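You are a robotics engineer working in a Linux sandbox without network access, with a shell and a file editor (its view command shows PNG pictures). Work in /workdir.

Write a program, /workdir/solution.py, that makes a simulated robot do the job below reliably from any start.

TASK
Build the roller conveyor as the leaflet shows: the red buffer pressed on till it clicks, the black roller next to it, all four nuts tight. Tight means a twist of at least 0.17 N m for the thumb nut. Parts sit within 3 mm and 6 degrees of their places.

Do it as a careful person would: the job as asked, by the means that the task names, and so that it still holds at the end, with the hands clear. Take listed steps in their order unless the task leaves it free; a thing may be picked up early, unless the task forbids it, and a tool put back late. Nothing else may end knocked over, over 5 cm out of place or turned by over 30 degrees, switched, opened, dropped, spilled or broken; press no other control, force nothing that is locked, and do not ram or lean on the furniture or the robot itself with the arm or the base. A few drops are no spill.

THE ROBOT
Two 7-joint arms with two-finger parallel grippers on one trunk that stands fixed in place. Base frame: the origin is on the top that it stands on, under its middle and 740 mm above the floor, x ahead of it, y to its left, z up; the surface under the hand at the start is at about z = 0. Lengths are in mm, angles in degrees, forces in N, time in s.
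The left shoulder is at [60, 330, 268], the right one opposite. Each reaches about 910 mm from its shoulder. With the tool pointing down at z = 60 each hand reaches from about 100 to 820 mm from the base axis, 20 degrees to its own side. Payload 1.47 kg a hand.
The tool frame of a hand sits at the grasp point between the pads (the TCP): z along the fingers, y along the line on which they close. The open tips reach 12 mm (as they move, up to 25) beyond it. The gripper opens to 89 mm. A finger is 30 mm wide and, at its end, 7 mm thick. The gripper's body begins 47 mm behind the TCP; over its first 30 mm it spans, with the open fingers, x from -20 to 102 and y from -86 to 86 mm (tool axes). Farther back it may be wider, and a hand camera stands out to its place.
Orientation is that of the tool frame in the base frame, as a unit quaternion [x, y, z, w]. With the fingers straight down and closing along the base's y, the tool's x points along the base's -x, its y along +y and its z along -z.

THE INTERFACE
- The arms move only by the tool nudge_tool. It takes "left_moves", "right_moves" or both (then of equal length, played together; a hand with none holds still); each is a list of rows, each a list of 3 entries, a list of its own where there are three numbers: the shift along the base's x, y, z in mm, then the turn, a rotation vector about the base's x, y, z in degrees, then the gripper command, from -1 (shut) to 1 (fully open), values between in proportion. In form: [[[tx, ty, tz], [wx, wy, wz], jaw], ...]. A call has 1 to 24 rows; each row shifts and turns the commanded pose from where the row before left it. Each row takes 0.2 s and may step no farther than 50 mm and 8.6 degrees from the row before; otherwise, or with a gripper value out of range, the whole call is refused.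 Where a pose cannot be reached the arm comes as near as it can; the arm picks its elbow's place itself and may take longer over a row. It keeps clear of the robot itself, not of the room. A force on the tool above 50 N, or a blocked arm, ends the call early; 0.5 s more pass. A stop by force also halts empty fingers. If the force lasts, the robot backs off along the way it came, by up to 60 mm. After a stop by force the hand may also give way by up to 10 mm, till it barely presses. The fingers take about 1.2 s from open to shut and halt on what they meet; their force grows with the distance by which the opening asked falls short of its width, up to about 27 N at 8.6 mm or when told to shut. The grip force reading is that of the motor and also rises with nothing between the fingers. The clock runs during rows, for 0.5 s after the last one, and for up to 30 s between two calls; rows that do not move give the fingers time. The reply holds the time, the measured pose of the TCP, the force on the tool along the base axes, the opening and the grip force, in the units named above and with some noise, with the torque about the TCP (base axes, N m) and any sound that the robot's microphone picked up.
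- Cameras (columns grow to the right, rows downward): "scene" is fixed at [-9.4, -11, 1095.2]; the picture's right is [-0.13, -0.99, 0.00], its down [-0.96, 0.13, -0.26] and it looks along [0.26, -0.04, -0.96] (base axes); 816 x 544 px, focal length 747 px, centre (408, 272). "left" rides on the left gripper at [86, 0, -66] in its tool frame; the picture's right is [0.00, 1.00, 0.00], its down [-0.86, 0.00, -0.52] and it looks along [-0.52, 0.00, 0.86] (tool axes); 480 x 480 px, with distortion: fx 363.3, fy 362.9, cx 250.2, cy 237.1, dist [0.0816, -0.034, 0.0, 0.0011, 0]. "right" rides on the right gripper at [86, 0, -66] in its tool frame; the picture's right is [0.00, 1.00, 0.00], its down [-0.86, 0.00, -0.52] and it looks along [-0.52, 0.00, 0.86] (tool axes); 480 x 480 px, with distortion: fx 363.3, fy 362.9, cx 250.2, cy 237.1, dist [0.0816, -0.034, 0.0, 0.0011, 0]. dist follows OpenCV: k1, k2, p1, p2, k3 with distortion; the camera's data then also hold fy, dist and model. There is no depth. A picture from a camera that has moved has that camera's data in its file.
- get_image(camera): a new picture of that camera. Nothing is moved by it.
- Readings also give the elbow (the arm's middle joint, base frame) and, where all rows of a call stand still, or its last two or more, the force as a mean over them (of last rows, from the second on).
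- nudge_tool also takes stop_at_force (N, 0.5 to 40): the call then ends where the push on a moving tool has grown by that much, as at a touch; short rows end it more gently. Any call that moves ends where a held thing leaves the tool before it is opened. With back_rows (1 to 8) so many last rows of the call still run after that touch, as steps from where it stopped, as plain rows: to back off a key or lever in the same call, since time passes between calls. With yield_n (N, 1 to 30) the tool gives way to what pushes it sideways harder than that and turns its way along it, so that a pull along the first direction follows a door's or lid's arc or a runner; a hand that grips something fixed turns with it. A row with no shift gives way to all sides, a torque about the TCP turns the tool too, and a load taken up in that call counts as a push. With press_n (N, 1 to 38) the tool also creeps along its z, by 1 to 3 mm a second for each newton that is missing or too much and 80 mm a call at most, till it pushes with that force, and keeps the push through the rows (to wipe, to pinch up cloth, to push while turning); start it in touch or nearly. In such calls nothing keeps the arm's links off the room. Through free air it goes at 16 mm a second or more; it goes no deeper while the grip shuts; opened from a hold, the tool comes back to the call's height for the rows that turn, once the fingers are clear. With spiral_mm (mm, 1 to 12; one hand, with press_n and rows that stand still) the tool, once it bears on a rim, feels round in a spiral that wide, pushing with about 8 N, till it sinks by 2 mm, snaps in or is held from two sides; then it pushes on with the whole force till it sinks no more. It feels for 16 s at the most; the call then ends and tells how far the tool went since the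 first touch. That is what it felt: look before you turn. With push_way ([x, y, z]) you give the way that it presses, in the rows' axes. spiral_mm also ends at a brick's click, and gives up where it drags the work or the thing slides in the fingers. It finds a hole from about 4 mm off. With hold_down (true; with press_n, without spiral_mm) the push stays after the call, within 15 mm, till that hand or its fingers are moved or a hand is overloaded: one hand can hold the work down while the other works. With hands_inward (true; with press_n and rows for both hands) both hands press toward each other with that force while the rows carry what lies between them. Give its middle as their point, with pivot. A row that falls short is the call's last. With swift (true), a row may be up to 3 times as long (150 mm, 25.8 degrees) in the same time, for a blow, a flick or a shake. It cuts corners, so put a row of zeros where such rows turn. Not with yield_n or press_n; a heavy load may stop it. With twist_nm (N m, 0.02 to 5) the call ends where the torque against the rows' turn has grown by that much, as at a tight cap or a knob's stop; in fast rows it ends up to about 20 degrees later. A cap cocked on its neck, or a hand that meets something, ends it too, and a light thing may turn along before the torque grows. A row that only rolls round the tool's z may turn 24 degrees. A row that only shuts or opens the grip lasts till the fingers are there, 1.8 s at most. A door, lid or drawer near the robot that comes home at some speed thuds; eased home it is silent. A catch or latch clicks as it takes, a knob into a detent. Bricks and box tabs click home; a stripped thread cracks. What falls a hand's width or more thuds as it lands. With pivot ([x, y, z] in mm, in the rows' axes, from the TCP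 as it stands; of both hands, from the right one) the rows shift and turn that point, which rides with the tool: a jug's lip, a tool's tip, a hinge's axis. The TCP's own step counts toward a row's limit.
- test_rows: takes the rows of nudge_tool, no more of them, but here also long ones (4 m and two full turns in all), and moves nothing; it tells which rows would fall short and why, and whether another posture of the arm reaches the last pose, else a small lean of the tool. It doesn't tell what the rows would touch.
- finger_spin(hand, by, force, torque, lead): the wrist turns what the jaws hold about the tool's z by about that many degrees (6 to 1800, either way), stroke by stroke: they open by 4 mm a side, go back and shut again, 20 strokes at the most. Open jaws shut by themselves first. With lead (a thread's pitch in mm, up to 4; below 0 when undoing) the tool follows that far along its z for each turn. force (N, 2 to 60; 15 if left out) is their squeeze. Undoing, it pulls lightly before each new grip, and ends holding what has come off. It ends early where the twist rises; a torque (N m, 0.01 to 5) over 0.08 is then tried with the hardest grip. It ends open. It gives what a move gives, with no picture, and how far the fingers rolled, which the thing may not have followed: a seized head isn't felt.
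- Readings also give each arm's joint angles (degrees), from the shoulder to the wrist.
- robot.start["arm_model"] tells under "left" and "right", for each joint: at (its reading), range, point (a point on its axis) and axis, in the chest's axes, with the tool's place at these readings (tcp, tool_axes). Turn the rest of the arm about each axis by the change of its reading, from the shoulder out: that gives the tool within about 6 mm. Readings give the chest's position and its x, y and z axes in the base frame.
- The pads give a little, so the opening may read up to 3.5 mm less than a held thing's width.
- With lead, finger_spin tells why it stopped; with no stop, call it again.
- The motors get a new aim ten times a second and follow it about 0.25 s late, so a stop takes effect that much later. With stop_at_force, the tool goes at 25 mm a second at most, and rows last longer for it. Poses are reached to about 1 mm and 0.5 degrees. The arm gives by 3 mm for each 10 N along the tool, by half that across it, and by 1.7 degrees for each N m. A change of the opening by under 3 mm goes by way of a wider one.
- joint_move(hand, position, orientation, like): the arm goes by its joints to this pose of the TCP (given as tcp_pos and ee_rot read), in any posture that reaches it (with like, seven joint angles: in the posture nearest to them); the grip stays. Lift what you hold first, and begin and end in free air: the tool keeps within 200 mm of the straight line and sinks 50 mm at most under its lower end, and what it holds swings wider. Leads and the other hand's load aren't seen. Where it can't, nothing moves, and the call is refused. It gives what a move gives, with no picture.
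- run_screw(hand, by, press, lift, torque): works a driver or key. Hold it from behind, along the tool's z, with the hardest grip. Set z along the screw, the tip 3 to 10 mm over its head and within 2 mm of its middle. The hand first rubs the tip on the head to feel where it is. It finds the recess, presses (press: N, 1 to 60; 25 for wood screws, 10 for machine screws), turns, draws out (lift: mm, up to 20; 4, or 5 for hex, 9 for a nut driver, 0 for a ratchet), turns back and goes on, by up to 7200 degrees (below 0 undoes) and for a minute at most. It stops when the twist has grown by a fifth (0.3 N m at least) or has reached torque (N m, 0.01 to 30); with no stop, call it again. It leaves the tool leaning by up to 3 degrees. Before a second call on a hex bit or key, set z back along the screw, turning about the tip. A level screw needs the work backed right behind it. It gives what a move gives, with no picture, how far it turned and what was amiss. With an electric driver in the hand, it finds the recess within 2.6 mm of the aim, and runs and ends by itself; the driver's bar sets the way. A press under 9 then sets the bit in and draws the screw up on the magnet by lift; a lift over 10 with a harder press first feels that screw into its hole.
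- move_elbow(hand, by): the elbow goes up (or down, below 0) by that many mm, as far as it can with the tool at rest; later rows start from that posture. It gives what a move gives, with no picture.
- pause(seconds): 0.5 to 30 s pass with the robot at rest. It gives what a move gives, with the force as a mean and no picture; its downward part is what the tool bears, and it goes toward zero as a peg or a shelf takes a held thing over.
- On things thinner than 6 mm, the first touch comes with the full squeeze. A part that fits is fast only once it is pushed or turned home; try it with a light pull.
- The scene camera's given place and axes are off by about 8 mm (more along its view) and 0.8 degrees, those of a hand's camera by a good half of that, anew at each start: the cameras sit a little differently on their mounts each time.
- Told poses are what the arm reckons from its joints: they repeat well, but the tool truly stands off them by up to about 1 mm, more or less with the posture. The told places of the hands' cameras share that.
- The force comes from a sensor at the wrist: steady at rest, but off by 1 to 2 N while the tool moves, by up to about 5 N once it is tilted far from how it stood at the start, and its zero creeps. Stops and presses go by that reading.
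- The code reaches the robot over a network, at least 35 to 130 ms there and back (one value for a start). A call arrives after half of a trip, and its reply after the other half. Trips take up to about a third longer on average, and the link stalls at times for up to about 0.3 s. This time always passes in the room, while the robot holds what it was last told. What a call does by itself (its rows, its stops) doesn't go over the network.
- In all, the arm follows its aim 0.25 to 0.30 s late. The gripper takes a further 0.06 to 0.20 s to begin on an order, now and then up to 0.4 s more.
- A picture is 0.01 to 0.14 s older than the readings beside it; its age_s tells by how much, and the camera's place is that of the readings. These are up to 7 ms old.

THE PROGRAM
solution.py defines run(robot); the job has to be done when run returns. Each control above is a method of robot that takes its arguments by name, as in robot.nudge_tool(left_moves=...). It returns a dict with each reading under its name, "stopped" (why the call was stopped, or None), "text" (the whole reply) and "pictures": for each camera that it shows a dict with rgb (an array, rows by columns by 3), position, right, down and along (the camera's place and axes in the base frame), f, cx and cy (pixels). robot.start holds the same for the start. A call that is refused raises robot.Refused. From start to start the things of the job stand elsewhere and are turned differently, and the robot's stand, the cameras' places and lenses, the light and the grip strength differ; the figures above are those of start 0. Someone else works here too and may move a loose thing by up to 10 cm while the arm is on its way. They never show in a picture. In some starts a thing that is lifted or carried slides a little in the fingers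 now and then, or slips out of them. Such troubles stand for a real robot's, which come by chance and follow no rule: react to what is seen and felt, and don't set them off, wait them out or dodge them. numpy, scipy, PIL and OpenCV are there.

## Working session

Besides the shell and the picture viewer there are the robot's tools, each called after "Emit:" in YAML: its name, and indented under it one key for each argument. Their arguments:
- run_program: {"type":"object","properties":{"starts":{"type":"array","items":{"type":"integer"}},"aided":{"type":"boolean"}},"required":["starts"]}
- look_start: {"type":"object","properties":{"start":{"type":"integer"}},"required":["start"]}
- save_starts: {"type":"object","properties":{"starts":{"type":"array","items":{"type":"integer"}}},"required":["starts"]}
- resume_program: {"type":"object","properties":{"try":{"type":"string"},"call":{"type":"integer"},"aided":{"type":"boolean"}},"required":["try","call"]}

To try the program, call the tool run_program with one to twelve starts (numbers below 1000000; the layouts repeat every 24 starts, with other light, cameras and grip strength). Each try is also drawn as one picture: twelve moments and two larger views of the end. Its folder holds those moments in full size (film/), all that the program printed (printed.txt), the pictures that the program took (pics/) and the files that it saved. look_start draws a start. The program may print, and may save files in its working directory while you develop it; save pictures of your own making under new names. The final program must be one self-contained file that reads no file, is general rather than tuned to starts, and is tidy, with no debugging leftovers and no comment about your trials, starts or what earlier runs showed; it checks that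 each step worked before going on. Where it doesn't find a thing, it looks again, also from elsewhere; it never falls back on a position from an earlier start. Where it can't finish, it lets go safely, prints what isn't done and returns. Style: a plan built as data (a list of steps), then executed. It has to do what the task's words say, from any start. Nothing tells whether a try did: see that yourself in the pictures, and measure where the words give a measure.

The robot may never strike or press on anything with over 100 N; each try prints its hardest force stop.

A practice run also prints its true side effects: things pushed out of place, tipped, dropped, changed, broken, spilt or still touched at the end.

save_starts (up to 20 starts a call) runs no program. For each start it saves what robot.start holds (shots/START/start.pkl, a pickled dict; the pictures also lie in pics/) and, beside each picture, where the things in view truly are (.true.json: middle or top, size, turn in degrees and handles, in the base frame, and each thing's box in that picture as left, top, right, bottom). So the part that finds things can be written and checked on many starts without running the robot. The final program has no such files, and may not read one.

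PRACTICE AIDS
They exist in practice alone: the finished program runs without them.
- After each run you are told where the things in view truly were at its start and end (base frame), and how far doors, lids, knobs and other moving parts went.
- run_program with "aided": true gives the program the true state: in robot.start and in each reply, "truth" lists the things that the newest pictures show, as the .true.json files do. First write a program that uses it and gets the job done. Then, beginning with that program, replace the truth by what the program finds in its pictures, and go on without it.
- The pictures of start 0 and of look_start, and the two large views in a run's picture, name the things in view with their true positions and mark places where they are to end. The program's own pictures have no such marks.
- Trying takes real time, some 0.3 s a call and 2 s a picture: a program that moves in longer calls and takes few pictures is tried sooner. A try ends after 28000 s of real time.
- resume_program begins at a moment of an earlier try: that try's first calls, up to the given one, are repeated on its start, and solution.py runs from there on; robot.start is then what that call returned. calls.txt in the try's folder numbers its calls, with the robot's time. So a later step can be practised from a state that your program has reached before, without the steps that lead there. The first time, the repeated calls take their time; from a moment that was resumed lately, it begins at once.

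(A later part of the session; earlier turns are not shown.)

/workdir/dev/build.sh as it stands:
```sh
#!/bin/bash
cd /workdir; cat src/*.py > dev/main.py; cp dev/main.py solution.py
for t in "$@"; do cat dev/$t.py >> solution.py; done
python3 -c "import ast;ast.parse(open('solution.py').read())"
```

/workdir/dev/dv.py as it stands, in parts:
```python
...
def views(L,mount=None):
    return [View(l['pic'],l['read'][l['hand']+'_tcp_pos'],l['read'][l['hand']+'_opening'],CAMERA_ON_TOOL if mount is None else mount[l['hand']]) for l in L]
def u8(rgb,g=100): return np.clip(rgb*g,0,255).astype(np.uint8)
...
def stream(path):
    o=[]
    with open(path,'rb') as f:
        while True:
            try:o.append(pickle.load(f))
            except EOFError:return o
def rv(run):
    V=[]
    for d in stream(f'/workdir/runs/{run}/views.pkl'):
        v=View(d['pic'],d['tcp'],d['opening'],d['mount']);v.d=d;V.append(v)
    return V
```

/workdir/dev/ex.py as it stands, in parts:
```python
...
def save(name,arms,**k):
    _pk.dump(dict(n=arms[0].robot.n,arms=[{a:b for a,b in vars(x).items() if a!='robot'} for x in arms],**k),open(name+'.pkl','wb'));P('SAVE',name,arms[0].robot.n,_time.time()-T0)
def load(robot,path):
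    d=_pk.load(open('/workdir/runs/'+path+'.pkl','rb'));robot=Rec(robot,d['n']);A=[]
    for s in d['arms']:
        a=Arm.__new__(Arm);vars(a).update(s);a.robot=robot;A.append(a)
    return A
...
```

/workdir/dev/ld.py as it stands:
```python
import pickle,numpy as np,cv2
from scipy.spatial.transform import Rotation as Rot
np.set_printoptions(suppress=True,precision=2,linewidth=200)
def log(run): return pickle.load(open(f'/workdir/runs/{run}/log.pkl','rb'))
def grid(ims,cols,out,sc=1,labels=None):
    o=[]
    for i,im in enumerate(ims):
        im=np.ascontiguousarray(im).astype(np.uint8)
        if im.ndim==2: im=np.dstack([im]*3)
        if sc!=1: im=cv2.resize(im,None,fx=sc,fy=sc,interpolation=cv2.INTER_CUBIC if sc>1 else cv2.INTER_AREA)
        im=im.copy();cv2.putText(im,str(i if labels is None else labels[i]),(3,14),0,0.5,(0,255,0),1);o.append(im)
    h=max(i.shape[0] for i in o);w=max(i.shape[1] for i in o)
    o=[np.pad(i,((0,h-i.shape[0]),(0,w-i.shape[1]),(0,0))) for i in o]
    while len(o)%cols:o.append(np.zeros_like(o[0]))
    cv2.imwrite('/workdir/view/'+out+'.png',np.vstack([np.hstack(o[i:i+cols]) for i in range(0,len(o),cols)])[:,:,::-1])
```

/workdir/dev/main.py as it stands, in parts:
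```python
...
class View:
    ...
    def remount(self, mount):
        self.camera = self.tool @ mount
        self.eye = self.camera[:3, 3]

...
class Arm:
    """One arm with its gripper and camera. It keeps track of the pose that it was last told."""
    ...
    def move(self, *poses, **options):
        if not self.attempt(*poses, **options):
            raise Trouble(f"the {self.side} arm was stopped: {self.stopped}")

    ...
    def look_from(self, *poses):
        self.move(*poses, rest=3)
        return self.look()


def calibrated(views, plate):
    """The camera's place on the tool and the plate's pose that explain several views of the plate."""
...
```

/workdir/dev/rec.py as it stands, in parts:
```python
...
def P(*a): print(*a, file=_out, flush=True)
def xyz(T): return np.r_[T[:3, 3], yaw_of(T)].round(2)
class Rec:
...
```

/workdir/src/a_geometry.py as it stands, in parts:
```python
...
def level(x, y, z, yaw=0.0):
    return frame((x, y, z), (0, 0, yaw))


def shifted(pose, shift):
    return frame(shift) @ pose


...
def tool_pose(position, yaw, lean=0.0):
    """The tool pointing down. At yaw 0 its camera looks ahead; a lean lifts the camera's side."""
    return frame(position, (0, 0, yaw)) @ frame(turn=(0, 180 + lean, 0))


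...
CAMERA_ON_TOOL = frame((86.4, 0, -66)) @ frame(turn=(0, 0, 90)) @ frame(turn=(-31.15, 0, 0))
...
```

Emit:
resume_program:
  try: "011_start21"
  call: 307

```text
start 21: the program ran to its end; ended at 614 s after 27 calls; force stops 0; side effects: none; picture: runs/014_start21/film.png
truly, at the start (base frame, mm): leg sleeve middle [333.0, 261.0, 24.0], turned -85.0 degrees; leg sleeve middle [375.0, 369.0, 24.0], turned -85.0 degrees; leg sleeve middle [380.0, 318.0, 24.0], turned -85.0 degrees; leg sleeve middle [385.0, 266.0, 24.0], turned -85.0 degrees; side rail middle [406.0, -94.0, 11.0], turned -92.0 degrees; guide bar middle [447.0, 165.0, 7.0], turned -89.0 degrees; side rail middle [463.0, -110.0, 11.0], turned -88.0 degrees; guide bar middle [482.0, 200.0, 7.0], turned -90.0 degrees; steel roller middle [297.0, -191.0, 18.0], turned -91.0 degrees; steel roller middle [296.0, -233.0, 18.0], turned -91.0 degrees; steel roller middle [295.0, -317.0, 18.0], turned -91.0 degrees; steel roller middle [294.0, -359.0, 18.0], turned -91.0 degrees; steel roller middle [293.0, -401.0, 18.0], turned -91.0 degrees; brake roller middle [295.0, -275.0, 18.0], turned -91.0 degrees; thumb nut middle [272.0, 360.0, 17.0], turned -85.0 degrees; thumb nut middle [277.0, 308.0, 17.0], turned -85.0 degrees
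truly, at the end (base frame, mm): leg sleeve middle [348.0, 164.0, 23.0], turned -85.0 degrees; leg sleeve middle [256.0, -73.0, 23.0], turned -84.0 degrees; leg sleeve middle [256.0, 163.0, 23.0], turned -84.0 degrees; leg sleeve middle [348.0, -73.0, 23.0], turned -84.0 degrees; side rail middle [256.0, 45.0, 49.0], turned -90.0 degrees; guide bar middle [255.0, 46.0, 67.0], turned -90.0 degrees; side rail middle [348.0, 45.0, 49.0], turned -90.0 degrees; guide bar middle [445.0, 240.0, 7.0], turned -94.0 degrees; steel roller middle [302.0, 134.0, 54.0], turned -90.0 degrees; steel roller middle [301.0, 99.0, 54.0], turned -90.0 degrees; steel roller middle [301.0, 63.0, 54.0], turned -90.0 degrees; steel roller middle [301.0, 27.0, 54.0], turned -90.0 degrees; steel roller middle [301.0, -8.0, 54.0], turned -90.0 degrees; brake roller middle [302.0, -46.0, 54.0], turned -90.0 degrees; thumb nut middle [272.0, 360.0, 17.0], turned -85.0 degrees; thumb nut middle [256.0, 163.0, 82.0], turned -129.0 degrees
```

```bash
cd /workdir; cat runs/014*/out.txt | cut -c1-400
```

```text
wound [256.   163.3  104.7  -74.79] open 35.5 F [ 0.1 -0.3  0.1] |  | []
   moment : [0.06, 0.01, 0.0] clock: 523.1
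stroke [256.1  163.1  104.   -74.79] open 32.4 F [ 0.4 -0.6 -0.2] |  | []
   moment : [0.1, 0.05, 0.0] clock: 529.7
["left joints allow a turn about the tool's z of: [360.0, -80.0]"]
  view 0  left [256.1  163.1  104.   -74.79] 32.4
stroke [256.   163.6  102.9  -74.72] open 31.7 F [ 0.4 -0.5 -0.1] |  | []
   moment : [0.09, 0.04, 0.0] clock: 536.2
["left joints allow a turn about the tool's z of: [360.0, -80.0]"]
  view 1  left [256.   163.6  102.9  -74.72] 31.7
stroke [256.   163.2  101.5  -74.73] open 32.4 F [ 0.5 -0.3 -0.2] |  | []
   moment : [0.04, 0.08, -0.01] clock: 542.4
["left joints allow a turn about the tool's z of: [360.0, -80.0]"]
  view 2  left [256.   163.2  101.5  -74.73] 32.4
stroke [255.9  163.3  100.5  -74.73] open 31.7 F [ 0.4 -0.5  0.1] |  | []
   moment : [0.08, 0.06, 0.01] clock: 548.9
["left joints allow a turn about the tool's z of: [360.0, -80.0]"]
  view 3  left [255.9  163.3  100.5  -74.73] 31.7
spin [256.   163.    99.   140.38] open 35.3 F [ 0.4 -0.4 -0.1] | the twist at the wrist rose to the torque asked for | []
   moment : [0.05, 0.06, 0.0] clock: 589.7
['fingers rolled: 416.0', 'strokes: 5', 'stopped: the twist at the wrist rose to the torque asked for']
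  view 4 spun left [256.   163.    99.   140.38] 35.3
shut [256.1  162.9   99.1  140.38] open 23.3 F [ 0.1 -0.7  0.2] |  | []
   moment : [0.04, 0.05, 0.04] clock: 591.2
twist 0.2 [256.   163.    99.1  139.87] open 23.5 F [ 0.6 -0.1 -0.1] | stopped in row 2 (left hand): the torque grew by the amount asked; the commanded pose is n | []
   moment : [0.05, 0.03, -0.09] clock: 592.1
["left joints allow a turn about the tool's z of: [220.0, -220.0]", 'stopped in row 2 (left hand): the torque grew by the amount asked; the commanded pose is now the measured one']
shut [256.1  163.    99.1  140.23] open 23.5 F [0.2 0.3 0.6] |  | []
   moment : [-0.06, 0.07, 0.1] clock: 594.6
twist 0.3 [256.1  162.9   99.   139.65] open 23.5 F [-0.3 -0.3  1.2] | stopped in row 3 (left hand): the torque grew by the amount asked; the commanded pose is n | []
   moment : [0.11, 0.06, -0.05] clock: 595.6
["left joints allow a turn about the tool's z of: [220.0, -220.0]", 'stopped in row 3 (left hand): the torque grew by the amount asked; the commanded pose is now the measured one']
shut [256.1  162.9   99.1  139.76] open 23.5 F [ 0.1 -0.3  0.5] |  | []
   moment : [-0.08, 0.09, 0.08] clock: 597.8
twist 0.45 [256.   163.2   98.9  100.23] open 23.5 F [-0.1 -0.3  0. ] |  | []
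   moment : [0.02, 0.0, 0.36] clock: 604.0
["left joints allow a turn about the tool's z of: [180.0, -260.0]"]
shut [256.   163.2   98.9   99.65] open 23.5 F [-0.4 -0.2  0.5] |  | []
   moment : [-0.01, 0.0, 0.03] clock: 606.4
twist 0.7 [255.9 163.   98.9  60. ] open 23.5 F [-1.9 -0.1  3.6] |  | []
   moment : [0.01, 0.04, 0.12] clock: 611.4
["left joints allow a turn about the tool's z of: [140.0, -300.0]"]
  view 5  left [256.4  162.9  149.2   59.49] 34.3
```

```bash
cd /workdir
cd dev; python3 - <<'E'
from dv import *
A=rv('011_start21');B=rv('013_start21');Cc=rv('010_start21')
def crop(v,x0,y0,w=130,h=150,g=170):
    return cv2.resize(u8(np.maximum(v.rgb,0)**0.7,g)[y0:y0+h,x0:x0+w],None,fx=3.6,fy=3.6,interpolation=cv2.INTER_CUBIC)
grid([crop(B[1],185,230),crop(B[3],185,280),crop(A[20],185,190),crop(A[21],185,280),crop(Cc[27],170,170),crop(Cc[34],170,170),crop(Cc[27],170,320),crop(rv('009_start21')[12],185,280)],4,'a')
E
```

```text
(no output)
```

View /workdir/view/a.png

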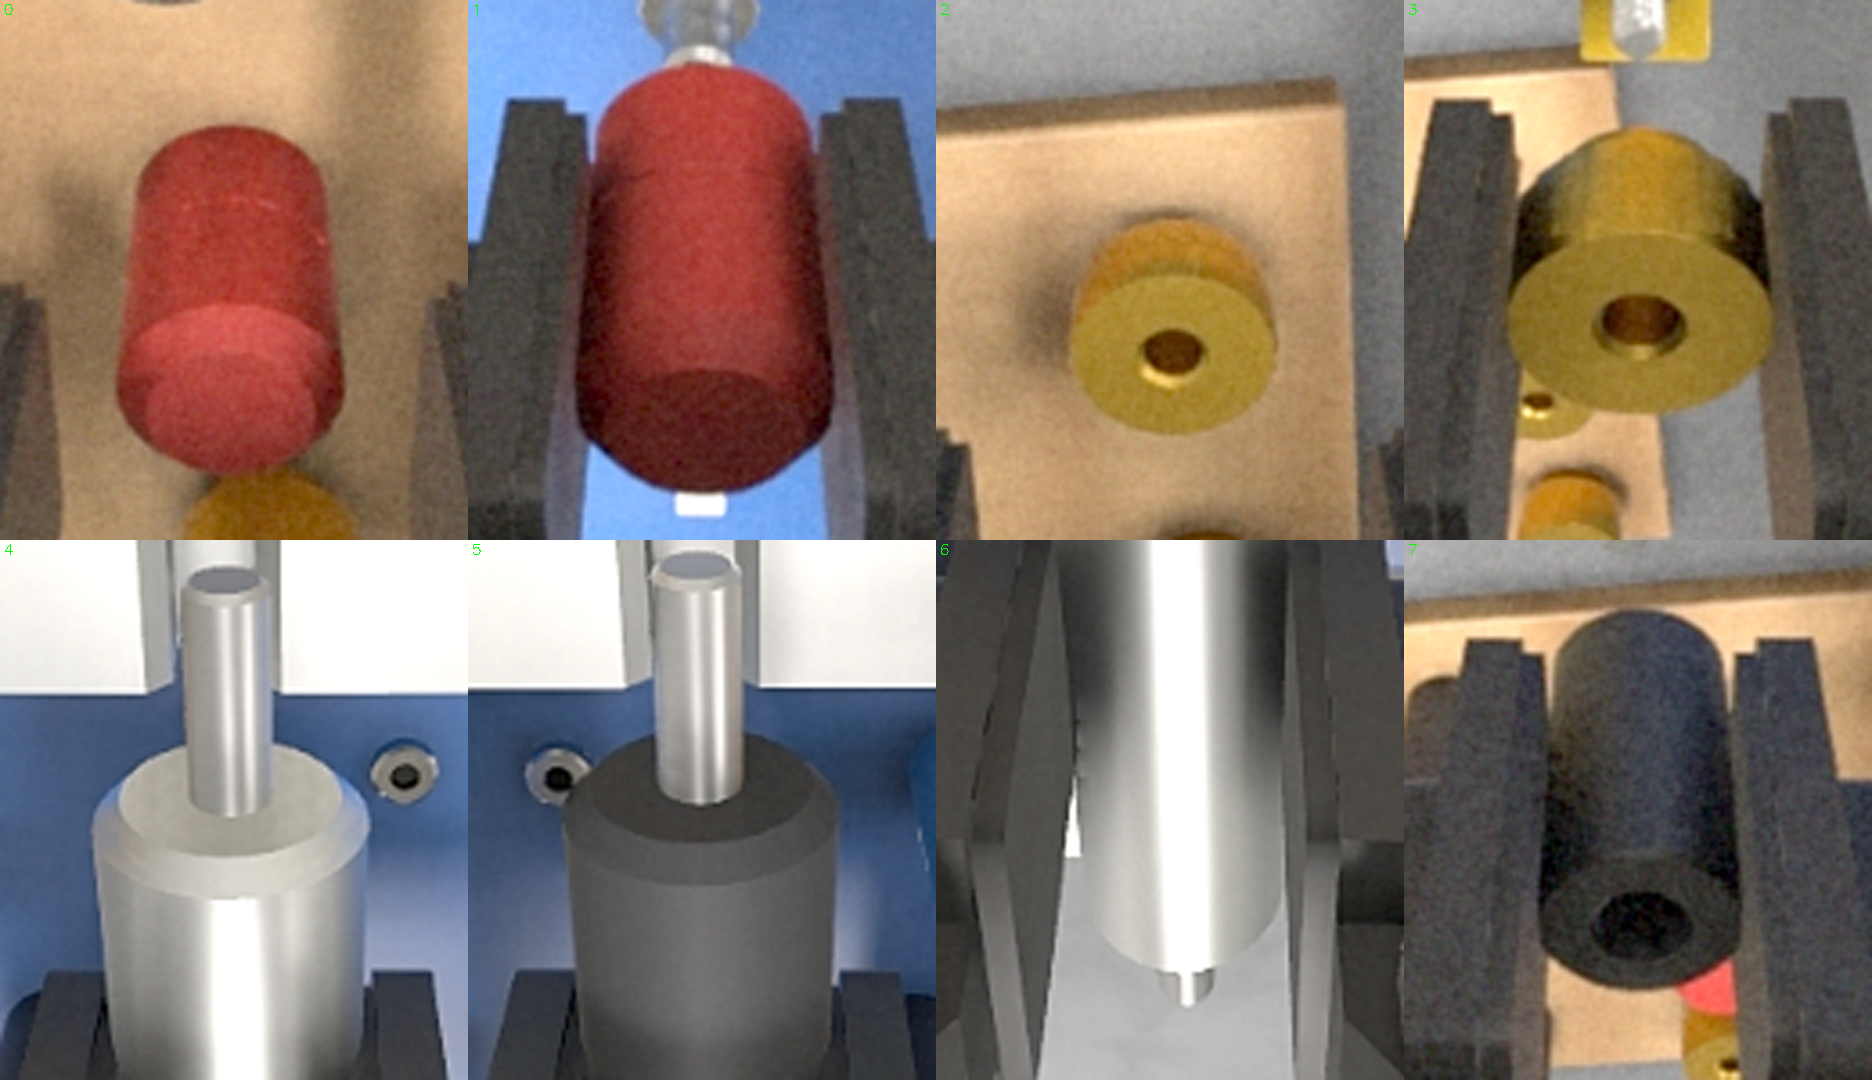

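```bash
cd /workdir && cat > dev/e7.py <<'E'
def overhead(x,y,z,yaw):
    T=tool_pose((0,0,0),yaw,31.15);return shifted(T,np.array([x,y,z])-(T@CAMERA_ON_TOOL)[:3,3])
def run(robot):
    robot=Rec(robot);L,R=Arm(robot,'left'),Arm(robot,'right')
    R.move(tool_pose((330,-330,300),-60))
    for a in (L,R):
        s=a.outward
        a.look_from(overhead(330,255*s+15,330,90*s))
        a.look_from(overhead(350,45,330,90*s))
        plan=((40,-85,20),(40,75,20),(0,25,90),(0,-115,90),(-10,0,180),(0,95,265))
        V=[a.look_from(tool_pose((300+x,45+y*-s,160),w*s)) for x,y,w in plan[::1]]
        a.mount,a.plate,q=calibrated(V,level(302,45,0,-90))
        P('calib',a.side,xyz(a.plate),q,a.mount[:3,3]);save('cal',(L,R))
        if a is L:a.move(tool_pose((330,330,300),150))
E
dev/build.sh rec ex e7
```

```text
(no output)
```

Emit:
run_program:
  starts: [1,2,4,6,7,8,10,11,13,17,18,23]
  aided: true

```text
start 1: the program ran to its end; ended at 55 s after 34 calls; force stops 0; side effects: none; picture: runs/015_start1/film.png
truly, at the start (base frame, mm): leg sleeve middle [303.0, 266.0, 24.0], turned -65.0 degrees; leg sleeve middle [307.0, 382.0, 24.0], turned -65.0 degrees; leg sleeve middle [328.0, 335.0, 24.0], turned -65.0 degrees; leg sleeve middle [350.0, 288.0, 24.0], turned -65.0 degrees; side rail middle [397.0, -137.0, 11.0], turned -97.0 degrees; guide bar middle [418.0, 231.0, 7.0], turned -86.0 degrees; side rail middle [461.0, -79.0, 11.0], turned -89.0 degrees; guide bar middle [469.0, 215.0, 7.0], turned -90.0 degrees; steel roller middle [253.0, -183.0, 18.0], turned -111.0 degrees; steel roller middle [238.0, -223.0, 18.0], turned -111.0 degrees; steel roller middle [208.0, -301.0, 18.0], turned -111.0 degrees; steel roller middle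 [193.0, -340.0, 18.0], turned -111.0 degrees; steel roller middle [178.0, -379.0, 18.0], turned -111.0 degrees; brake roller middle [223.0, -262.0, 18.0], turned -111.0 degrees; thumb nut middle [212.0, 339.0, 17.0], turned -65.0 degrees; thumb nut middle [234.0, 292.0, 17.0], turned -65.0 degrees
truly, at the end (base frame, mm): leg sleeve middle [303.0, 266.0, 24.0], turned -65.0 degrees; leg sleeve middle [307.0, 382.0, 24.0], turned -65.0 degrees; leg sleeve middle [328.0, 335.0, 24.0], turned -65.0 degrees; leg sleeve middle [350.0, 288.0, 24.0], turned -65.0 degrees; side rail middle [397.0, -137.0, 11.0], turned -97.0 degrees; guide bar middle [418.0, 231.0, 7.0], turned -86.0 degrees; side rail middle [461.0, -79.0, 11.0], turned -89.0 degrees; guide bar middle [469.0, 215.0, 7.0], turned -90.0 degrees; steel roller middle [253.0, -183.0, 18.0], turned -111.0 degrees; steel roller middle [238.0, -223.0, 18.0], turned -111.0 degrees; steel roller middle [208.0, -301.0, 18.0], turned -111.0 degrees; steel roller middle [193.0, -340.0, 18.0], turned -111.0 degrees; steel roller middle [178.0, -379.0, 18.0], turned -111.0 degrees; brake roller middle [223.0, -262.0, 18.0], turned -111.0 degrees; thumb nut middle [212.0, 339.0, 17.0], turned -65.0 degrees; thumb nut middle [234.0, 292.0, 17.0], turned -65.0 degrees

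start 2: the program ran to its end; ended at 56 s after 34 calls; force stops 0; side effects: none; picture: runs/015_start2/film.png
truly, at the start (base frame, mm): leg sleeve middle [295.0, 289.0, 24.0], turned -76.0 degrees; leg sleeve middle [319.0, 403.0, 24.0], turned -76.0 degrees; leg sleeve middle [332.0, 352.0, 24.0], turned -76.0 degrees; leg sleeve middle [345.0, 302.0, 24.0], turned -76.0 degrees; side rail middle [390.0, -144.0, 11.0], turned -90.0 degrees; guide bar middle [414.0, 191.0, 7.0], turned -91.0 degrees; side rail middle [465.0, -76.0, 11.0], turned -89.0 degrees; guide bar middle [482.0, 200.0, 7.0], turned -90.0 degrees; steel roller middle [227.0, -148.0, 18.0], turned -104.0 degrees; steel roller middle [217.0, -189.0, 18.0], turned -104.0 degrees; steel roller middle [196.0, -270.0, 18.0], turned -104.0 degrees; steel roller middle [186.0, -311.0, 18.0], turned -104.0 degrees; steel roller middle [176.0, -352.0, 18.0], turned -104.0 degrees; brake roller middle [207.0, -229.0, 18.0], turned -104.0 degrees; thumb nut middle [218.0, 377.0, 17.0], turned -76.0 degrees; thumb nut middle [231.0, 326.0, 17.0], turned -76.0 degrees
truly, at the end (base frame, mm): leg sleeve middle [295.0, 289.0, 24.0], turned -76.0 degrees; leg sleeve middle [319.0, 403.0, 24.0], turned -76.0 degrees; leg sleeve middle [332.0, 352.0, 24.0], turned -76.0 degrees; leg sleeve middle [345.0, 302.0, 24.0], turned -76.0 degrees; side rail middle [390.0, -144.0, 11.0], turned -90.0 degrees; guide bar middle [414.0, 191.0, 7.0], turned -91.0 degrees; side rail middle [465.0, -76.0, 11.0], turned -89.0 degrees; guide bar middle [482.0, 200.0, 7.0], turned -90.0 degrees; steel roller middle [227.0, -148.0, 18.0], turned -104.0 degrees; steel roller middle [217.0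, -189.0, 18.0], turned -104.0 degrees; steel roller middle [196.0, -270.0, 18.0], turned -104.0 degrees; steel roller middle [186.0, -311.0, 18.0], turned -104.0 degrees; steel roller middle [176.0, -352.0, 18.0], turned -104.0 degrees; brake roller middle [207.0, -229.0, 18.0], turned -104.0 degrees; thumb nut middle [218.0, 377.0, 17.0], turned -76.0 degrees; thumb nut middle [231.0, 326.0, 17.0], turned -76.0 degrees

start 4: the program ran to its end; ended at 57 s after 34 calls; force stops 0; side effects: none; picture: runs/015_start4/film.png
truly, at the start (base frame, mm): leg sleeve middle [285.0, 265.0, 24.0], turned -71.0 degrees; leg sleeve middle [300.0, 380.0, 24.0], turned -71.0 degrees; leg sleeve middle [317.0, 331.0, 24.0], turned -71.0 degrees; leg sleeve middle [334.0, 282.0, 24.0], turned -71.0 degrees; side rail middle [388.0, -136.0, 11.0], turned -95.0 degrees; guide bar middle [407.0, 250.0, 7.0], turned -83.0 degrees; side rail middle [447.0, -106.0, 11.0], turned -94.0 degrees; guide bar middle [462.0, 229.0, 7.0], turned -94.0 degrees; steel roller middle [238.0, -168.0, 18.0], turned -83.0 degrees; steel roller middle [243.0, -210.0, 18.0], turned -83.0 degrees; steel roller middle [254.0, -293.0, 18.0], turned -83.0 degrees; steel roller middle [259.0, -335.0, 18.0], turned -83.0 degrees; steel roller middle [264.0, -377.0, 18.0], turned -83.0 degrees; brake roller middle [248.0, -252.0, 18.0], turned -83.0 degrees; thumb nut middle [202.0, 346.0, 17.0], turned -71.0 degrees; thumb nut middle [219.0, 297.0, 17.0], turned -71.0 degrees
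truly, at the end (base frame, mm): leg sleeve middle [285.0, 265.0, 24.0], turned -71.0 degrees; leg sleeve middle [300.0, 380.0, 24.0], turned -71.0 degrees; leg sleeve middle [317.0, 331.0, 24.0], turned -71.0 degrees; leg sleeve middle [334.0, 282.0, 24.0], turned -71.0 degrees; side rail middle [388.0, -136.0, 11.0], turned -95.0 degrees; guide bar middle [407.0, 250.0, 7.0], turned -83.0 degrees; side rail middle [447.0, -106.0, 11.0], turned -94.0 degrees; guide bar middle [462.0, 229.0, 7.0], turned -94.0 degrees; steel roller middle [238.0, -168.0, 18.0], turned -83.0 degrees; steel roller middle [243.0, -210.0, 18.0], turned -83.0 degrees; steel roller middle [254.0, -293.0, 18.0], turned -83.0 degrees; steel roller middle [259.0, -335.0, 18.0], turned -83.0 degrees; steel roller middle [264.0, -377.0, 18.0], turned -83.0 degrees; brake roller middle [248.0, -252.0, 18.0], turned -83.0 degrees; thumb nut middle [202.0, 346.0, 17.0], turned -71.0 degrees; thumb nut middle [219.0, 297.0, 17.0], turned -71.0 degrees

start 6: the program ran to its end; ended at 55 s after 34 calls; force stops 0; side effects: none; picture: runs/015_start6/film.png
truly, at the start (base frame, mm): leg sleeve middle [261.0, 221.0, 24.0], turned -73.0 degrees; leg sleeve middle [280.0, 336.0, 24.0], turned -73.0 degrees; leg sleeve middle [296.0, 286.0, 24.0], turned -73.0 degrees; leg sleeve middle [311.0, 236.0, 24.0], turned -73.0 degrees; side rail middle [399.0, -135.0, 11.0], turned -90.0 degrees; guide bar middle [430.0, 194.0, 7.0], turned -87.0 degrees; side rail middle [444.0, -147.0, 11.0], turned -92.0 degrees; guide bar middle [471.0, 207.0, 7.0], turned -91.0 degrees; steel roller middle [269.0, -166.0, 18.0], turned -77.0 degrees; steel roller middle [278.0, -207.0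, 18.0], turned -77.0 degrees; steel roller middle [296.0, -289.0, 18.0], turned -77.0 degrees; steel roller middle [306.0, -330.0, 18.0], turned -77.0 degrees; steel roller middle [315.0, -371.0, 18.0], turned -77.0 degrees; brake roller middle [287.0, -248.0, 18.0], turned -77.0 degrees; thumb nut middle [181.0, 305.0, 17.0], turned -73.0 degrees; thumb nut middle [196.0, 255.0, 17.0], turned -73.0 degrees
truly, at the end (base frame, mm): leg sleeve middle [261.0, 221.0, 24.0], turned -73.0 degrees; leg sleeve middle [280.0, 336.0, 24.0], turned -73.0 degrees; leg sleeve middle [296.0, 286.0, 24.0], turned -73.0 degrees; leg sleeve middle [311.0, 236.0, 24.0], turned -73.0 degrees; side rail middle [399.0, -135.0, 11.0], turned -90.0 degrees; guide bar middle [430.0, 194.0, 7.0], turned -87.0 degrees; side rail middle [444.0, -147.0, 11.0], turned -92.0 degrees; guide bar middle [471.0, 207.0, 7.0], turned -91.0 degrees; steel roller middle [269.0, -166.0, 18.0], turned -77.0 degrees; steel roller middle [278.0, -207.0, 18.0], turned -77.0 degrees; steel roller middle [296.0, -289.0, 18.0], turned -77.0 degrees; steel roller middle [306.0, -330.0, 18.0], turned -77.0 degrees; steel roller middle [315.0, -371.0, 18.0], turned -77.0 degrees; brake roller middle [287.0, -248.0, 18.0], turned -77.0 degrees; thumb nut middle [181.0, 305.0, 17.0], turned -73.0 degrees; thumb nut middle [196.0, 255.0, 17.0], turned -73.0 degrees

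start 7: the program ran to its end; ended at 57 s after 34 calls; force stops 0; side effects: none; picture: runs/015_start7/film.png
truly, at the start (base frame, mm): leg sleeve middle [244.0, 265.0, 24.0], turned -63.0 degrees; leg sleeve middle [244.0, 381.0, 24.0], turned -63.0 degrees; leg sleeve middle [267.0, 334.0, 24.0], turned -63.0 degrees; leg sleeve middle [290.0, 288.0, 24.0], turned -63.0 degrees; side rail middle [407.0, -165.0, 11.0], turned -88.0 degrees; guide bar middle [422.0, 251.0, 7.0], turned -102.0 degrees; side rail middle [456.0, -125.0, 11.0], turned -88.0 degrees; guide bar middle [482.0, 200.0, 7.0], turned -90.0 degrees; steel roller middle [276.0, -171.0, 18.0], turned -102.0 degrees; steel roller middle [267.0, -212.0, 18.0], turned -102.0 degrees; steel roller middle [249.0, -294.0, 18.0], turned -102.0 degrees; steel roller middle [240.0, -336.0, 18.0], turned -102.0 degrees; steel roller middle [231.0, -377.0, 18.0], turned -102.0 degrees; brake roller middle [258.0, -253.0, 18.0], turned -102.0 degrees; thumb nut middle [151.0, 334.0, 17.0], turned -63.0 degrees; thumb nut middle [174.0, 288.0, 17.0], turned -63.0 degrees
truly, at the end (base frame, mm): leg sleeve middle [244.0, 265.0, 24.0], turned -63.0 degrees; leg sleeve middle [244.0, 381.0, 24.0], turned -63.0 degrees; leg sleeve middle [267.0, 334.0, 24.0], turned -63.0 degrees; leg sleeve middle [290.0, 288.0, 24.0], turned -63.0 degrees; side rail middle [407.0, -165.0, 11.0], turned -88.0 degrees; guide bar middle [422.0, 251.0, 7.0], turned -102.0 degrees; side rail middle [456.0, -125.0, 11.0], turned -88.0 degrees; guide bar middle [482.0, 200.0, 7.0], turned -90.0 degrees; steel roller middle [276.0, -171.0, 18.0], turned -102.0 degrees; steel roller middle [267.0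, -212.0, 18.0], turned -102.0 degrees; steel roller middle [249.0, -294.0, 18.0], turned -102.0 degrees; steel roller middle [240.0, -336.0, 18.0], turned -102.0 degrees; steel roller middle [231.0, -377.0, 18.0], turned -102.0 degrees; brake roller middle [258.0, -253.0, 18.0], turned -102.0 degrees; thumb nut middle [151.0, 334.0, 17.0], turned -63.0 degrees; thumb nut middle [174.0, 288.0, 17.0], turned -63.0 degrees

start 8: the program ran to its end; ended at 54 s after 34 calls; force stops 0; side effects: none; picture: runs/015_start8/film.png
truly, at the start (base frame, mm): leg sleeve middle [282.0, 278.0, 24.0], turned -74.0 degrees; leg sleeve middle [303.0, 392.0, 24.0], turned -74.0 degrees; leg sleeve middle [318.0, 343.0, 24.0], turned -74.0 degrees; leg sleeve middle [332.0, 293.0, 24.0], turned -74.0 degrees; side rail middle [400.0, -154.0, 11.0], turned -86.0 degrees; guide bar middle [406.0, 149.0, 7.0], turned -92.0 degrees; side rail middle [448.0, -115.0, 11.0], turned -92.0 degrees; guide bar middle [465.0, 205.0, 7.0], turned -96.0 degrees; steel roller middle [293.0, -139.0, 18.0], turned -86.0 degrees; steel roller middle [296.0, -181.0, 18.0], turned -86.0 degrees; steel roller middle [302.0, -265.0, 18.0], turned -86.0 degrees; steel roller middle [305.0, -307.0, 18.0], turned -86.0 degrees; steel roller middle [308.0, -349.0, 18.0], turned -86.0 degrees; brake roller middle [299.0, -223.0, 18.0], turned -86.0 degrees; thumb nut middle [203.0, 364.0, 17.0], turned -74.0 degrees; thumb nut middle [218.0, 314.0, 17.0], turned -74.0 degrees
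truly, at the end (base frame, mm): leg sleeve middle [282.0, 278.0, 24.0], turned -74.0 degrees; leg sleeve middle [303.0, 392.0, 24.0], turned -74.0 degrees; leg sleeve middle [318.0, 343.0, 24.0], turned -74.0 degrees; leg sleeve middle [332.0, 293.0, 24.0], turned -74.0 degrees; side rail middle [400.0, -154.0, 11.0], turned -86.0 degrees; guide bar middle [406.0, 149.0, 7.0], turned -92.0 degrees; side rail middle [448.0, -115.0, 11.0], turned -92.0 degrees; guide bar middle [465.0, 205.0, 7.0], turned -96.0 degrees; steel roller middle [293.0, -139.0, 18.0], turned -86.0 degrees; steel roller middle [296.0, -181.0, 18.0], turned -86.0 degrees; steel roller middle [302.0, -265.0, 18.0], turned -86.0 degrees; steel roller middle [305.0, -307.0, 18.0], turned -86.0 degrees; steel roller middle [308.0, -349.0, 18.0], turned -86.0 degrees; brake roller middle [299.0, -223.0, 18.0], turned -86.0 degrees; thumb nut middle [203.0, 364.0, 17.0], turned -74.0 degrees; thumb nut middle [218.0, 314.0, 17.0], turned -74.0 degrees

start 10: the program ran to its end; ended at 55 s after 34 calls; force stops 0; side effects: none; picture: runs/015_start10/film.png
truly, at the start (base frame, mm): leg sleeve middle [251.0, 276.0, 24.0], turned -122.0 degrees; leg sleeve middle [350.0, 336.0, 24.0], turned -122.0 degrees; leg sleeve middle [323.0, 292.0, 24.0], turned -122.0 degrees; leg sleeve middle [295.0, 248.0, 24.0], turned -122.0 degrees; side rail middle [369.0, -171.0, 11.0], turned -104.0 degrees; guide bar middle [435.0, 235.0, 7.0], turned -88.0 degrees; side rail middle [461.0, -94.0, 11.0], turned -88.0 degrees; guide bar middle [482.0, 200.0, 7.0], turned -90.0 degrees; steel roller middle [241.0, -167.0, 18.0], turned -95.0 degrees; steel roller middle [237.0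, -209.0, 18.0], turned -95.0 degrees; steel roller middle [230.0, -293.0, 18.0], turned -95.0 degrees; steel roller middle [226.0, -334.0, 18.0], turned -95.0 degrees; steel roller middle [222.0, -376.0, 18.0], turned -95.0 degrees; brake roller middle [233.0, -251.0, 18.0], turned -95.0 degrees; thumb nut middle [262.0, 391.0, 17.0], turned -122.0 degrees; thumb nut middle [235.0, 347.0, 17.0], turned -122.0 degrees
truly, at the end (base frame, mm): leg sleeve middle [251.0, 276.0, 24.0], turned -122.0 degrees; leg sleeve middle [350.0, 336.0, 24.0], turned -122.0 degrees; leg sleeve middle [323.0, 292.0, 24.0], turned -122.0 degrees; leg sleeve middle [295.0, 248.0, 24.0], turned -122.0 degrees; side rail middle [369.0, -171.0, 11.0], turned -104.0 degrees; guide bar middle [435.0, 235.0, 7.0], turned -88.0 degrees; side rail middle [461.0, -94.0, 11.0], turned -88.0 degrees; guide bar middle [482.0, 200.0, 7.0], turned -90.0 degrees; steel roller middle [241.0, -167.0, 18.0], turned -95.0 degrees; steel roller middle [237.0, -209.0, 18.0], turned -95.0 degrees; steel roller middle [230.0, -293.0, 18.0], turned -95.0 degrees; steel roller middle [226.0, -334.0, 18.0], turned -95.0 degrees; steel roller middle [222.0, -376.0, 18.0], turned -95.0 degrees; brake roller middle [233.0, -251.0, 18.0], turned -95.0 degrees; thumb nut middle [262.0, 391.0, 17.0], turned -122.0 degrees; thumb nut middle [235.0, 347.0, 17.0], turned -122.0 degrees

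start 11: the program ran to its end; ended at 55 s after 34 calls; force stops 0; side effects: none; picture: runs/015_start11/film.png
truly, at the start (base frame, mm): leg sleeve middle [245.0, 286.0, 24.0], turned -78.0 degrees; leg sleeve middle [274.0, 399.0, 24.0], turned -78.0 degrees; leg sleeve middle [285.0, 348.0, 24.0], turned -78.0 degrees; leg sleeve middle [296.0, 297.0, 24.0], turned -78.0 degrees; side rail middle [395.0, -156.0, 11.0], turned -94.0 degrees; guide bar middle [400.0, 120.0, 7.0], turned -84.0 degrees; side rail middle [459.0, -77.0, 11.0], turned -95.0 degrees; guide bar middle [472.0, 261.0, 7.0], turned -89.0 degrees; steel roller middle [195.0, -152.0, 18.0], turned -68.0 degrees; steel roller middle [211.0, -191.0, 18.0], turned -68.0 degrees; steel roller middle [243.0, -268.0, 18.0], turned -68.0 degrees; steel roller middle [259.0, -307.0, 18.0], turned -68.0 degrees; steel roller middle [275.0, -346.0, 18.0], turned -68.0 degrees; brake roller middle [227.0, -230.0, 18.0], turned -68.0 degrees; thumb nut middle [172.0, 377.0, 17.0], turned -78.0 degrees; thumb nut middle [183.0, 326.0, 17.0], turned -78.0 degrees
truly, at the end (base frame, mm): leg sleeve middle [245.0, 286.0, 24.0], turned -78.0 degrees; leg sleeve middle [274.0, 399.0, 24.0], turned -78.0 degrees; leg sleeve middle [285.0, 348.0, 24.0], turned -78.0 degrees; leg sleeve middle [296.0, 297.0, 24.0], turned -78.0 degrees; side rail middle [395.0, -156.0, 11.0], turned -94.0 degrees; guide bar middle [400.0, 120.0, 7.0], turned -84.0 degrees; side rail middle [459.0, -77.0, 11.0], turned -95.0 degrees; guide bar middle [472.0, 261.0, 7.0], turned -89.0 degrees; steel roller middle [195.0, -152.0, 18.0], turned -68.0 degrees; steel roller middle [211.0, -191.0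, 18.0], turned -68.0 degrees; steel roller middle [243.0, -268.0, 18.0], turned -68.0 degrees; steel roller middle [259.0, -307.0, 18.0], turned -68.0 degrees; steel roller middle [275.0, -346.0, 18.0], turned -68.0 degrees; brake roller middle [227.0, -230.0, 18.0], turned -68.0 degrees; thumb nut middle [172.0, 377.0, 17.0], turned -78.0 degrees; thumb nut middle [183.0, 326.0, 17.0], turned -78.0 degrees

start 13: the program ran to its end; ended at 55 s after 34 calls; force stops 0; side effects: none; picture: runs/015_start13/film.png
truly, at the start (base frame, mm): leg sleeve middle [291.0, 295.0, 24.0], turned -64.0 degrees; leg sleeve middle [292.0, 411.0, 24.0], turned -64.0 degrees; leg sleeve middle [315.0, 364.0, 24.0], turned -64.0 degrees; leg sleeve middle [338.0, 317.0, 24.0], turned -64.0 degrees; side rail middle [402.0, -87.0, 11.0], turned -93.0 degrees; guide bar middle [415.0, 271.0, 7.0], turned -86.0 degrees; side rail middle [471.0, -118.0, 11.0], turned -89.0 degrees; guide bar middle [470.0, 178.0, 7.0], turned -88.0 degrees; steel roller middle [268.0, -177.0, 18.0], turned -106.0 degrees; steel roller middle [257.0, -218.0, 18.0], turned -106.0 degrees; steel roller middle [234.0, -299.0, 18.0], turned -106.0 degrees; steel roller middle [223.0, -339.0, 18.0], turned -106.0 degrees; steel roller middle [211.0, -379.0, 18.0], turned -106.0 degrees; brake roller middle [245.0, -258.0, 18.0], turned -106.0 degrees; thumb nut middle [199.0, 366.0, 17.0], turned -64.0 degrees; thumb nut middle [221.0, 319.0, 17.0], turned -64.0 degrees
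truly, at the end (base frame, mm): leg sleeve middle [291.0, 295.0, 24.0], turned -64.0 degrees; leg sleeve middle [292.0, 411.0, 24.0], turned -64.0 degrees; leg sleeve middle [315.0, 364.0, 24.0], turned -64.0 degrees; leg sleeve middle [338.0, 317.0, 24.0], turned -64.0 degrees; side rail middle [402.0, -87.0, 11.0], turned -93.0 degrees; guide bar middle [415.0, 271.0, 7.0], turned -86.0 degrees; side rail middle [471.0, -118.0, 11.0], turned -89.0 degrees; guide bar middle [470.0, 178.0, 7.0], turned -88.0 degrees; steel roller middle [268.0, -177.0, 18.0], turned -106.0 degrees; steel roller middle [257.0, -218.0, 18.0], turned -106.0 degrees; steel roller middle [234.0, -299.0, 18.0], turned -106.0 degrees; steel roller middle [223.0, -339.0, 18.0], turned -106.0 degrees; steel roller middle [211.0, -379.0, 18.0], turned -106.0 degrees; brake roller middle [245.0, -258.0, 18.0], turned -106.0 degrees; thumb nut middle [199.0, 366.0, 17.0], turned -64.0 degrees; thumb nut middle [221.0, 319.0, 17.0], turned -64.0 degrees

start 17: the program ran to its end; ended at 55 s after 34 calls; force stops 0; side effects: none; picture: runs/015_start17/film.png
truly, at the start (base frame, mm): leg sleeve middle [248.0, 223.0, 24.0], turned -61.0 degrees; leg sleeve middle [242.0, 339.0, 24.0], turned -61.0 degrees; leg sleeve middle [268.0, 293.0, 24.0], turned -61.0 degrees; leg sleeve middle [293.0, 248.0, 24.0], turned -61.0 degrees; side rail middle [406.0, -156.0, 11.0], turned -88.0 degrees; guide bar middle [392.0, 256.0, 7.0], turned -80.0 degrees; side rail middle [447.0, -133.0, 11.0], turned -90.0 degrees; guide bar middle [466.0, 225.0, 7.0], turned -87.0 degrees; steel roller middle [317.0, -140.0, 18.0], turned -93.0 degrees; steel roller middle [315.0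, -181.0, 18.0], turned -93.0 degrees; steel roller middle [310.0, -265.0, 18.0], turned -93.0 degrees; steel roller middle [308.0, -307.0, 18.0], turned -93.0 degrees; steel roller middle [306.0, -349.0, 18.0], turned -93.0 degrees; brake roller middle [312.0, -223.0, 18.0], turned -93.0 degrees; thumb nut middle [151.0, 288.0, 17.0], turned -61.0 degrees; thumb nut middle [177.0, 242.0, 17.0], turned -61.0 degrees
truly, at the end (base frame, mm): leg sleeve middle [248.0, 223.0, 24.0], turned -61.0 degrees; leg sleeve middle [242.0, 339.0, 24.0], turned -61.0 degrees; leg sleeve middle [268.0, 293.0, 24.0], turned -61.0 degrees; leg sleeve middle [293.0, 248.0, 24.0], turned -61.0 degrees; side rail middle [406.0, -156.0, 11.0], turned -88.0 degrees; guide bar middle [392.0, 256.0, 7.0], turned -80.0 degrees; side rail middle [447.0, -133.0, 11.0], turned -90.0 degrees; guide bar middle [466.0, 225.0, 7.0], turned -87.0 degrees; steel roller middle [317.0, -140.0, 18.0], turned -93.0 degrees; steel roller middle [315.0, -181.0, 18.0], turned -93.0 degrees; steel roller middle [310.0, -265.0, 18.0], turned -93.0 degrees; steel roller middle [308.0, -307.0, 18.0], turned -93.0 degrees; steel roller middle [306.0, -349.0, 18.0], turned -93.0 degrees; brake roller middle [312.0, -223.0, 18.0], turned -93.0 degrees; thumb nut middle [151.0, 288.0, 17.0], turned -61.0 degrees; thumb nut middle [177.0, 242.0, 17.0], turned -61.0 degrees

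start 18: the program ran to its end; ended at 54 s after 34 calls; force stops 0; side effects: none; picture: runs/015_start18/film.png
truly, at the start (base frame, mm): leg sleeve middle [217.0, 239.0, 24.0], turned -86.0 degrees; leg sleeve middle [261.0, 346.0, 24.0], turned -86.0 degrees; leg sleeve middle [265.0, 294.0, 24.0], turned -86.0 degrees; leg sleeve middle [269.0, 242.0, 24.0], turned -86.0 degrees; side rail middle [416.0, -83.0, 11.0], turned -87.0 degrees; guide bar middle [405.0, 268.0, 7.0], turned -87.0 degrees; side rail middle [460.0, -76.0, 11.0], turned -90.0 degrees; guide bar middle [464.0, 208.0, 7.0], turned -89.0 degrees; steel roller middle [274.0, -156.0, 18.0], turned -113.0 degrees; steel roller middle [258.0, -194.0, 18.0], turned -113.0 degrees; steel roller middle [226.0, -272.0, 18.0], turned -113.0 degrees; steel roller middle [210.0, -311.0, 18.0], turned -113.0 degrees; steel roller middle [193.0, -349.0, 18.0], turned -113.0 degrees; brake roller middle [242.0, -233.0, 18.0], turned -113.0 degrees; thumb nut middle [158.0, 338.0, 17.0], turned -86.0 degrees; thumb nut middle [162.0, 286.0, 17.0], turned -86.0 degrees
truly, at the end (base frame, mm): leg sleeve middle [217.0, 239.0, 24.0], turned -86.0 degrees; leg sleeve middle [261.0, 346.0, 24.0], turned -86.0 degrees; leg sleeve middle [265.0, 294.0, 24.0], turned -86.0 degrees; leg sleeve middle [269.0, 242.0, 24.0], turned -86.0 degrees; side rail middle [416.0, -83.0, 11.0], turned -87.0 degrees; guide bar middle [405.0, 268.0, 7.0], turned -87.0 degrees; side rail middle [460.0, -76.0, 11.0], turned -90.0 degrees; guide bar middle [464.0, 208.0, 7.0], turned -89.0 degrees; steel roller middle [274.0, -156.0, 18.0], turned -113.0 degrees; steel roller middle [258.0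, -194.0, 18.0], turned -113.0 degrees; steel roller middle [226.0, -272.0, 18.0], turned -113.0 degrees; steel roller middle [210.0, -311.0, 18.0], turned -113.0 degrees; steel roller middle [193.0, -349.0, 18.0], turned -113.0 degrees; brake roller middle [242.0, -233.0, 18.0], turned -113.0 degrees; thumb nut middle [158.0, 338.0, 17.0], turned -86.0 degrees; thumb nut middle [162.0, 286.0, 17.0], turned -86.0 degrees

start 23: the program ran to its end; ended at 55 s after 34 calls; force stops 0; side effects: none; picture: runs/015_start23/film.png
truly, at the start (base frame, mm): leg sleeve middle [257.0, 259.0, 24.0], turned -82.0 degrees; leg sleeve middle [294.0, 369.0, 24.0], turned -82.0 degrees; leg sleeve middle [301.0, 318.0, 24.0], turned -82.0 degrees; leg sleeve middle [309.0, 266.0, 24.0], turned -82.0 degrees; side rail middle [419.0, -133.0, 11.0], turned -89.0 degrees; guide bar middle [426.0, 177.0, 7.0], turned -88.0 degrees; side rail middle [469.0, -106.0, 11.0], turned -90.0 degrees; guide bar middle [469.0, 263.0, 7.0], turned -91.0 degrees; steel roller middle [221.0, -159.0, 18.0], turned -65.0 degrees; steel roller middle [238.0, -198.0, 18.0], turned -65.0 degrees; steel roller middle [273.0, -274.0, 18.0], turned -65.0 degrees; steel roller middle [290.0, -312.0, 18.0], turned -65.0 degrees; steel roller middle [308.0, -350.0, 18.0], turned -65.0 degrees; brake roller middle [256.0, -236.0, 18.0], turned -65.0 degrees; thumb nut middle [191.0, 354.0, 17.0], turned -82.0 degrees; thumb nut middle [198.0, 303.0, 17.0], turned -82.0 degrees
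truly, at the end (base frame, mm): leg sleeve middle [257.0, 259.0, 24.0], turned -82.0 degrees; leg sleeve middle [294.0, 369.0, 24.0], turned -82.0 degrees; leg sleeve middle [301.0, 318.0, 24.0], turned -82.0 degrees; leg sleeve middle [309.0, 266.0, 24.0], turned -82.0 degrees; side rail middle [419.0, -133.0, 11.0], turned -89.0 degrees; guide bar middle [426.0, 177.0, 7.0], turned -88.0 degrees; side rail middle [469.0, -106.0, 11.0], turned -90.0 degrees; guide bar middle [469.0, 263.0, 7.0], turned -91.0 degrees; steel roller middle [221.0, -159.0, 18.0], turned -65.0 degrees; steel roller middle [238.0, -198.0, 18.0], turned -65.0 degrees; steel roller middle [273.0, -274.0, 18.0], turned -65.0 degrees; steel roller middle [290.0, -312.0, 18.0], turned -65.0 degrees; steel roller middle [308.0, -350.0, 18.0], turned -65.0 degrees; brake roller middle [256.0, -236.0, 18.0], turned -65.0 degrees; thumb nut middle [191.0, 354.0, 17.0], turned -82.0 degrees; thumb nut middle [198.0, 303.0, 17.0], turned -82.0 degrees
```

```bash
cd /workdir; grep -h "calib\|SAVE" runs/015*/out.txt | paste - - - - | cut -c1-250
```

```text
calib left [301.38  44.96   0.   -89.97] 0.9841740850642928 [ 91.08   4.54 -61.75]	SAVE cal 17 32.96158814430237	calib right [302.57  45.03   0.   -90.04] 0.9757281553398058 [ 89.99  -1.31 -73.22]	SAVE cal 34 63.532856702804565
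calib left [301.79  44.83   0.   -90.06] 0.9819905213270143 [ 94.76   1.57 -74.07]	SAVE cal 17 30.993056774139404	calib right [301.19  44.62   0.   -89.77] 0.9761194029850746 [ 85.71  -0.89 -69.94]	SAVE cal 34 65.80964541435242
calib left [301.65  44.85   0.   -89.95] 0.9824561403508771 [ 91.26  -2.17 -63.1 ]	SAVE cal 17 33.66218328475952	calib right [301.6   44.97   0.   -89.93] 0.9770773638968482 [ 92.1    3.08 -74.09]	SAVE cal 34 64.32939505577087
calib left [302.01  44.12   0.   -90.16] 0.980806142034549 [ 91.71   7.61 -75.33]	SAVE cal 17 34.76066017150879	calib right [301.62  45.32   0.   -89.88] 0.9748743718592965 [ 84.86  -1.58 -67.96]	SAVE cal 34 65.96109890937805
calib left [302.26  45.22   0.   -89.88] 0.9844810863239574 [ 89.59  -1.06 -69.01]	SAVE cal 17 30.97951054573059	calib right [301.85  44.82   0.   -90.  ] 0.9778012684989429 [ 78.63  -1.29 -58.26]	SAVE cal 34 65.89932680130005
calib left [301.97  44.64   0.   -90.01] 0.9860696517412936 [ 87.18   2.04 -68.16]	SAVE cal 17 32.9639573097229	calib right [301.76  44.95   0.   -89.94] 0.9766260162601627 [ 84.26   1.51 -68.05]	SAVE cal 34 62.61189317703247
calib left [301.29  45.38   0.   -90.02] 0.983016983016983 [ 83.68   1.29 -69.4 ]	SAVE cal 17 30.940566062927246	calib right [301.8   45.12   0.   -90.01] 0.9784102060843964 [ 88.6   -4.14 -72.34]	SAVE cal 34 65.97164273262024
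calib left [302.16  44.56   0.   -90.02] 0.9847094801223242 [ 84.46  -2.73 -64.32]	SAVE cal 17 35.50856423377991	calib right [301.63  45.     0.   -90.01] 0.9755102040816327 [ 84.19   4.71 -64.99]	SAVE cal 34 67.1430230140686
calib left [302.06  44.89   0.   -89.94] 0.9789069990412272 [ 91.01  -1.3  -74.08]	SAVE cal 17 31.38265323638916	calib right [302.51  45.17   0.   -89.95] 0.9768378650553877 [ 85.38   2.46 -64.53]	SAVE cal 34 67.49366760253906
calib left [301.88  44.76   0.   -90.02] 0.9839034205231388 [ 85.28   2.36 -66.07]	SAVE cal 17 32.71224904060364	calib right [301.75  44.71   0.   -90.05] 0.9796541200406917 [ 84.27   2.29 -67.76]	SAVE cal 34 63.074357986450195
calib left [302.54  44.37   0.   -90.04] 0.9857578840284842 [ 85.12  -0.82 -59.57]	SAVE cal 17 34.74737191200256	calib right [302.84  45.12   0.   -90.08] 0.9750240153698367 [ 93.88  -2.12 -73.77]	SAVE cal 34 67.13433980941772
calib left [301.44  45.5    0.   -89.96] 0.9869608826479438 [ 88.68  -0.18 -59.72]	SAVE cal 17 32.34274864196777	calib right [301.56  45.1    0.   -89.97] 0.9769150052465897 [ 79.84   3.28 -60.11]	SAVE cal 34 63.34373927116394
```

```bash
cd /workdir
cat >> dev/dv.py <<'E'
SURV=[1,2,4,6,7,8,10,11,13,17,18,23]
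def sv(s):
    run=f'015_start{s}';V=rv(run);c=pickle.load(open(f'/workdir/runs/{run}/cal.pkl','rb'))
    for v in V:v.remount(c['arms'][v.d['side']=='right']['mount'])
    return V
def truths(run):
    T={}
    for n,k,r in stream(f'/workdir/runs/{run}/calls.pkl'):
        t=r.get('truth')
        if t:
            for x in (t['things'] if isinstance(t,dict) and 'things' in t else t): T[(x['name'],tuple(x['centre']))]=x
    return T
E
cd dev; python3 - <<'E'
from dv import *
ims=[]
for s in (2,11,17):
    V=sv(s);ims+=[u8(V[i].rgb) for i in (0,1,8,9)]
grid(ims,4,'a')
for s in SURV:
    T=truths(f'015_start{s}')
    print(s,len(T),[(k[0][:6],k[1],t['yaw'],t['size'] if s==1 else '') for k,t in T.items() if k[0] in('leaflet','peg board','roller cradle','end buffer') or 'plate' in k[0]])
E
```

```text
1 16 []
2 16 []
4 16 []
6 16 []
7 16 []
8 16 []
10 16 []
11 16 []
13 16 []
17 16 []
18 16 []
23 16 []
```

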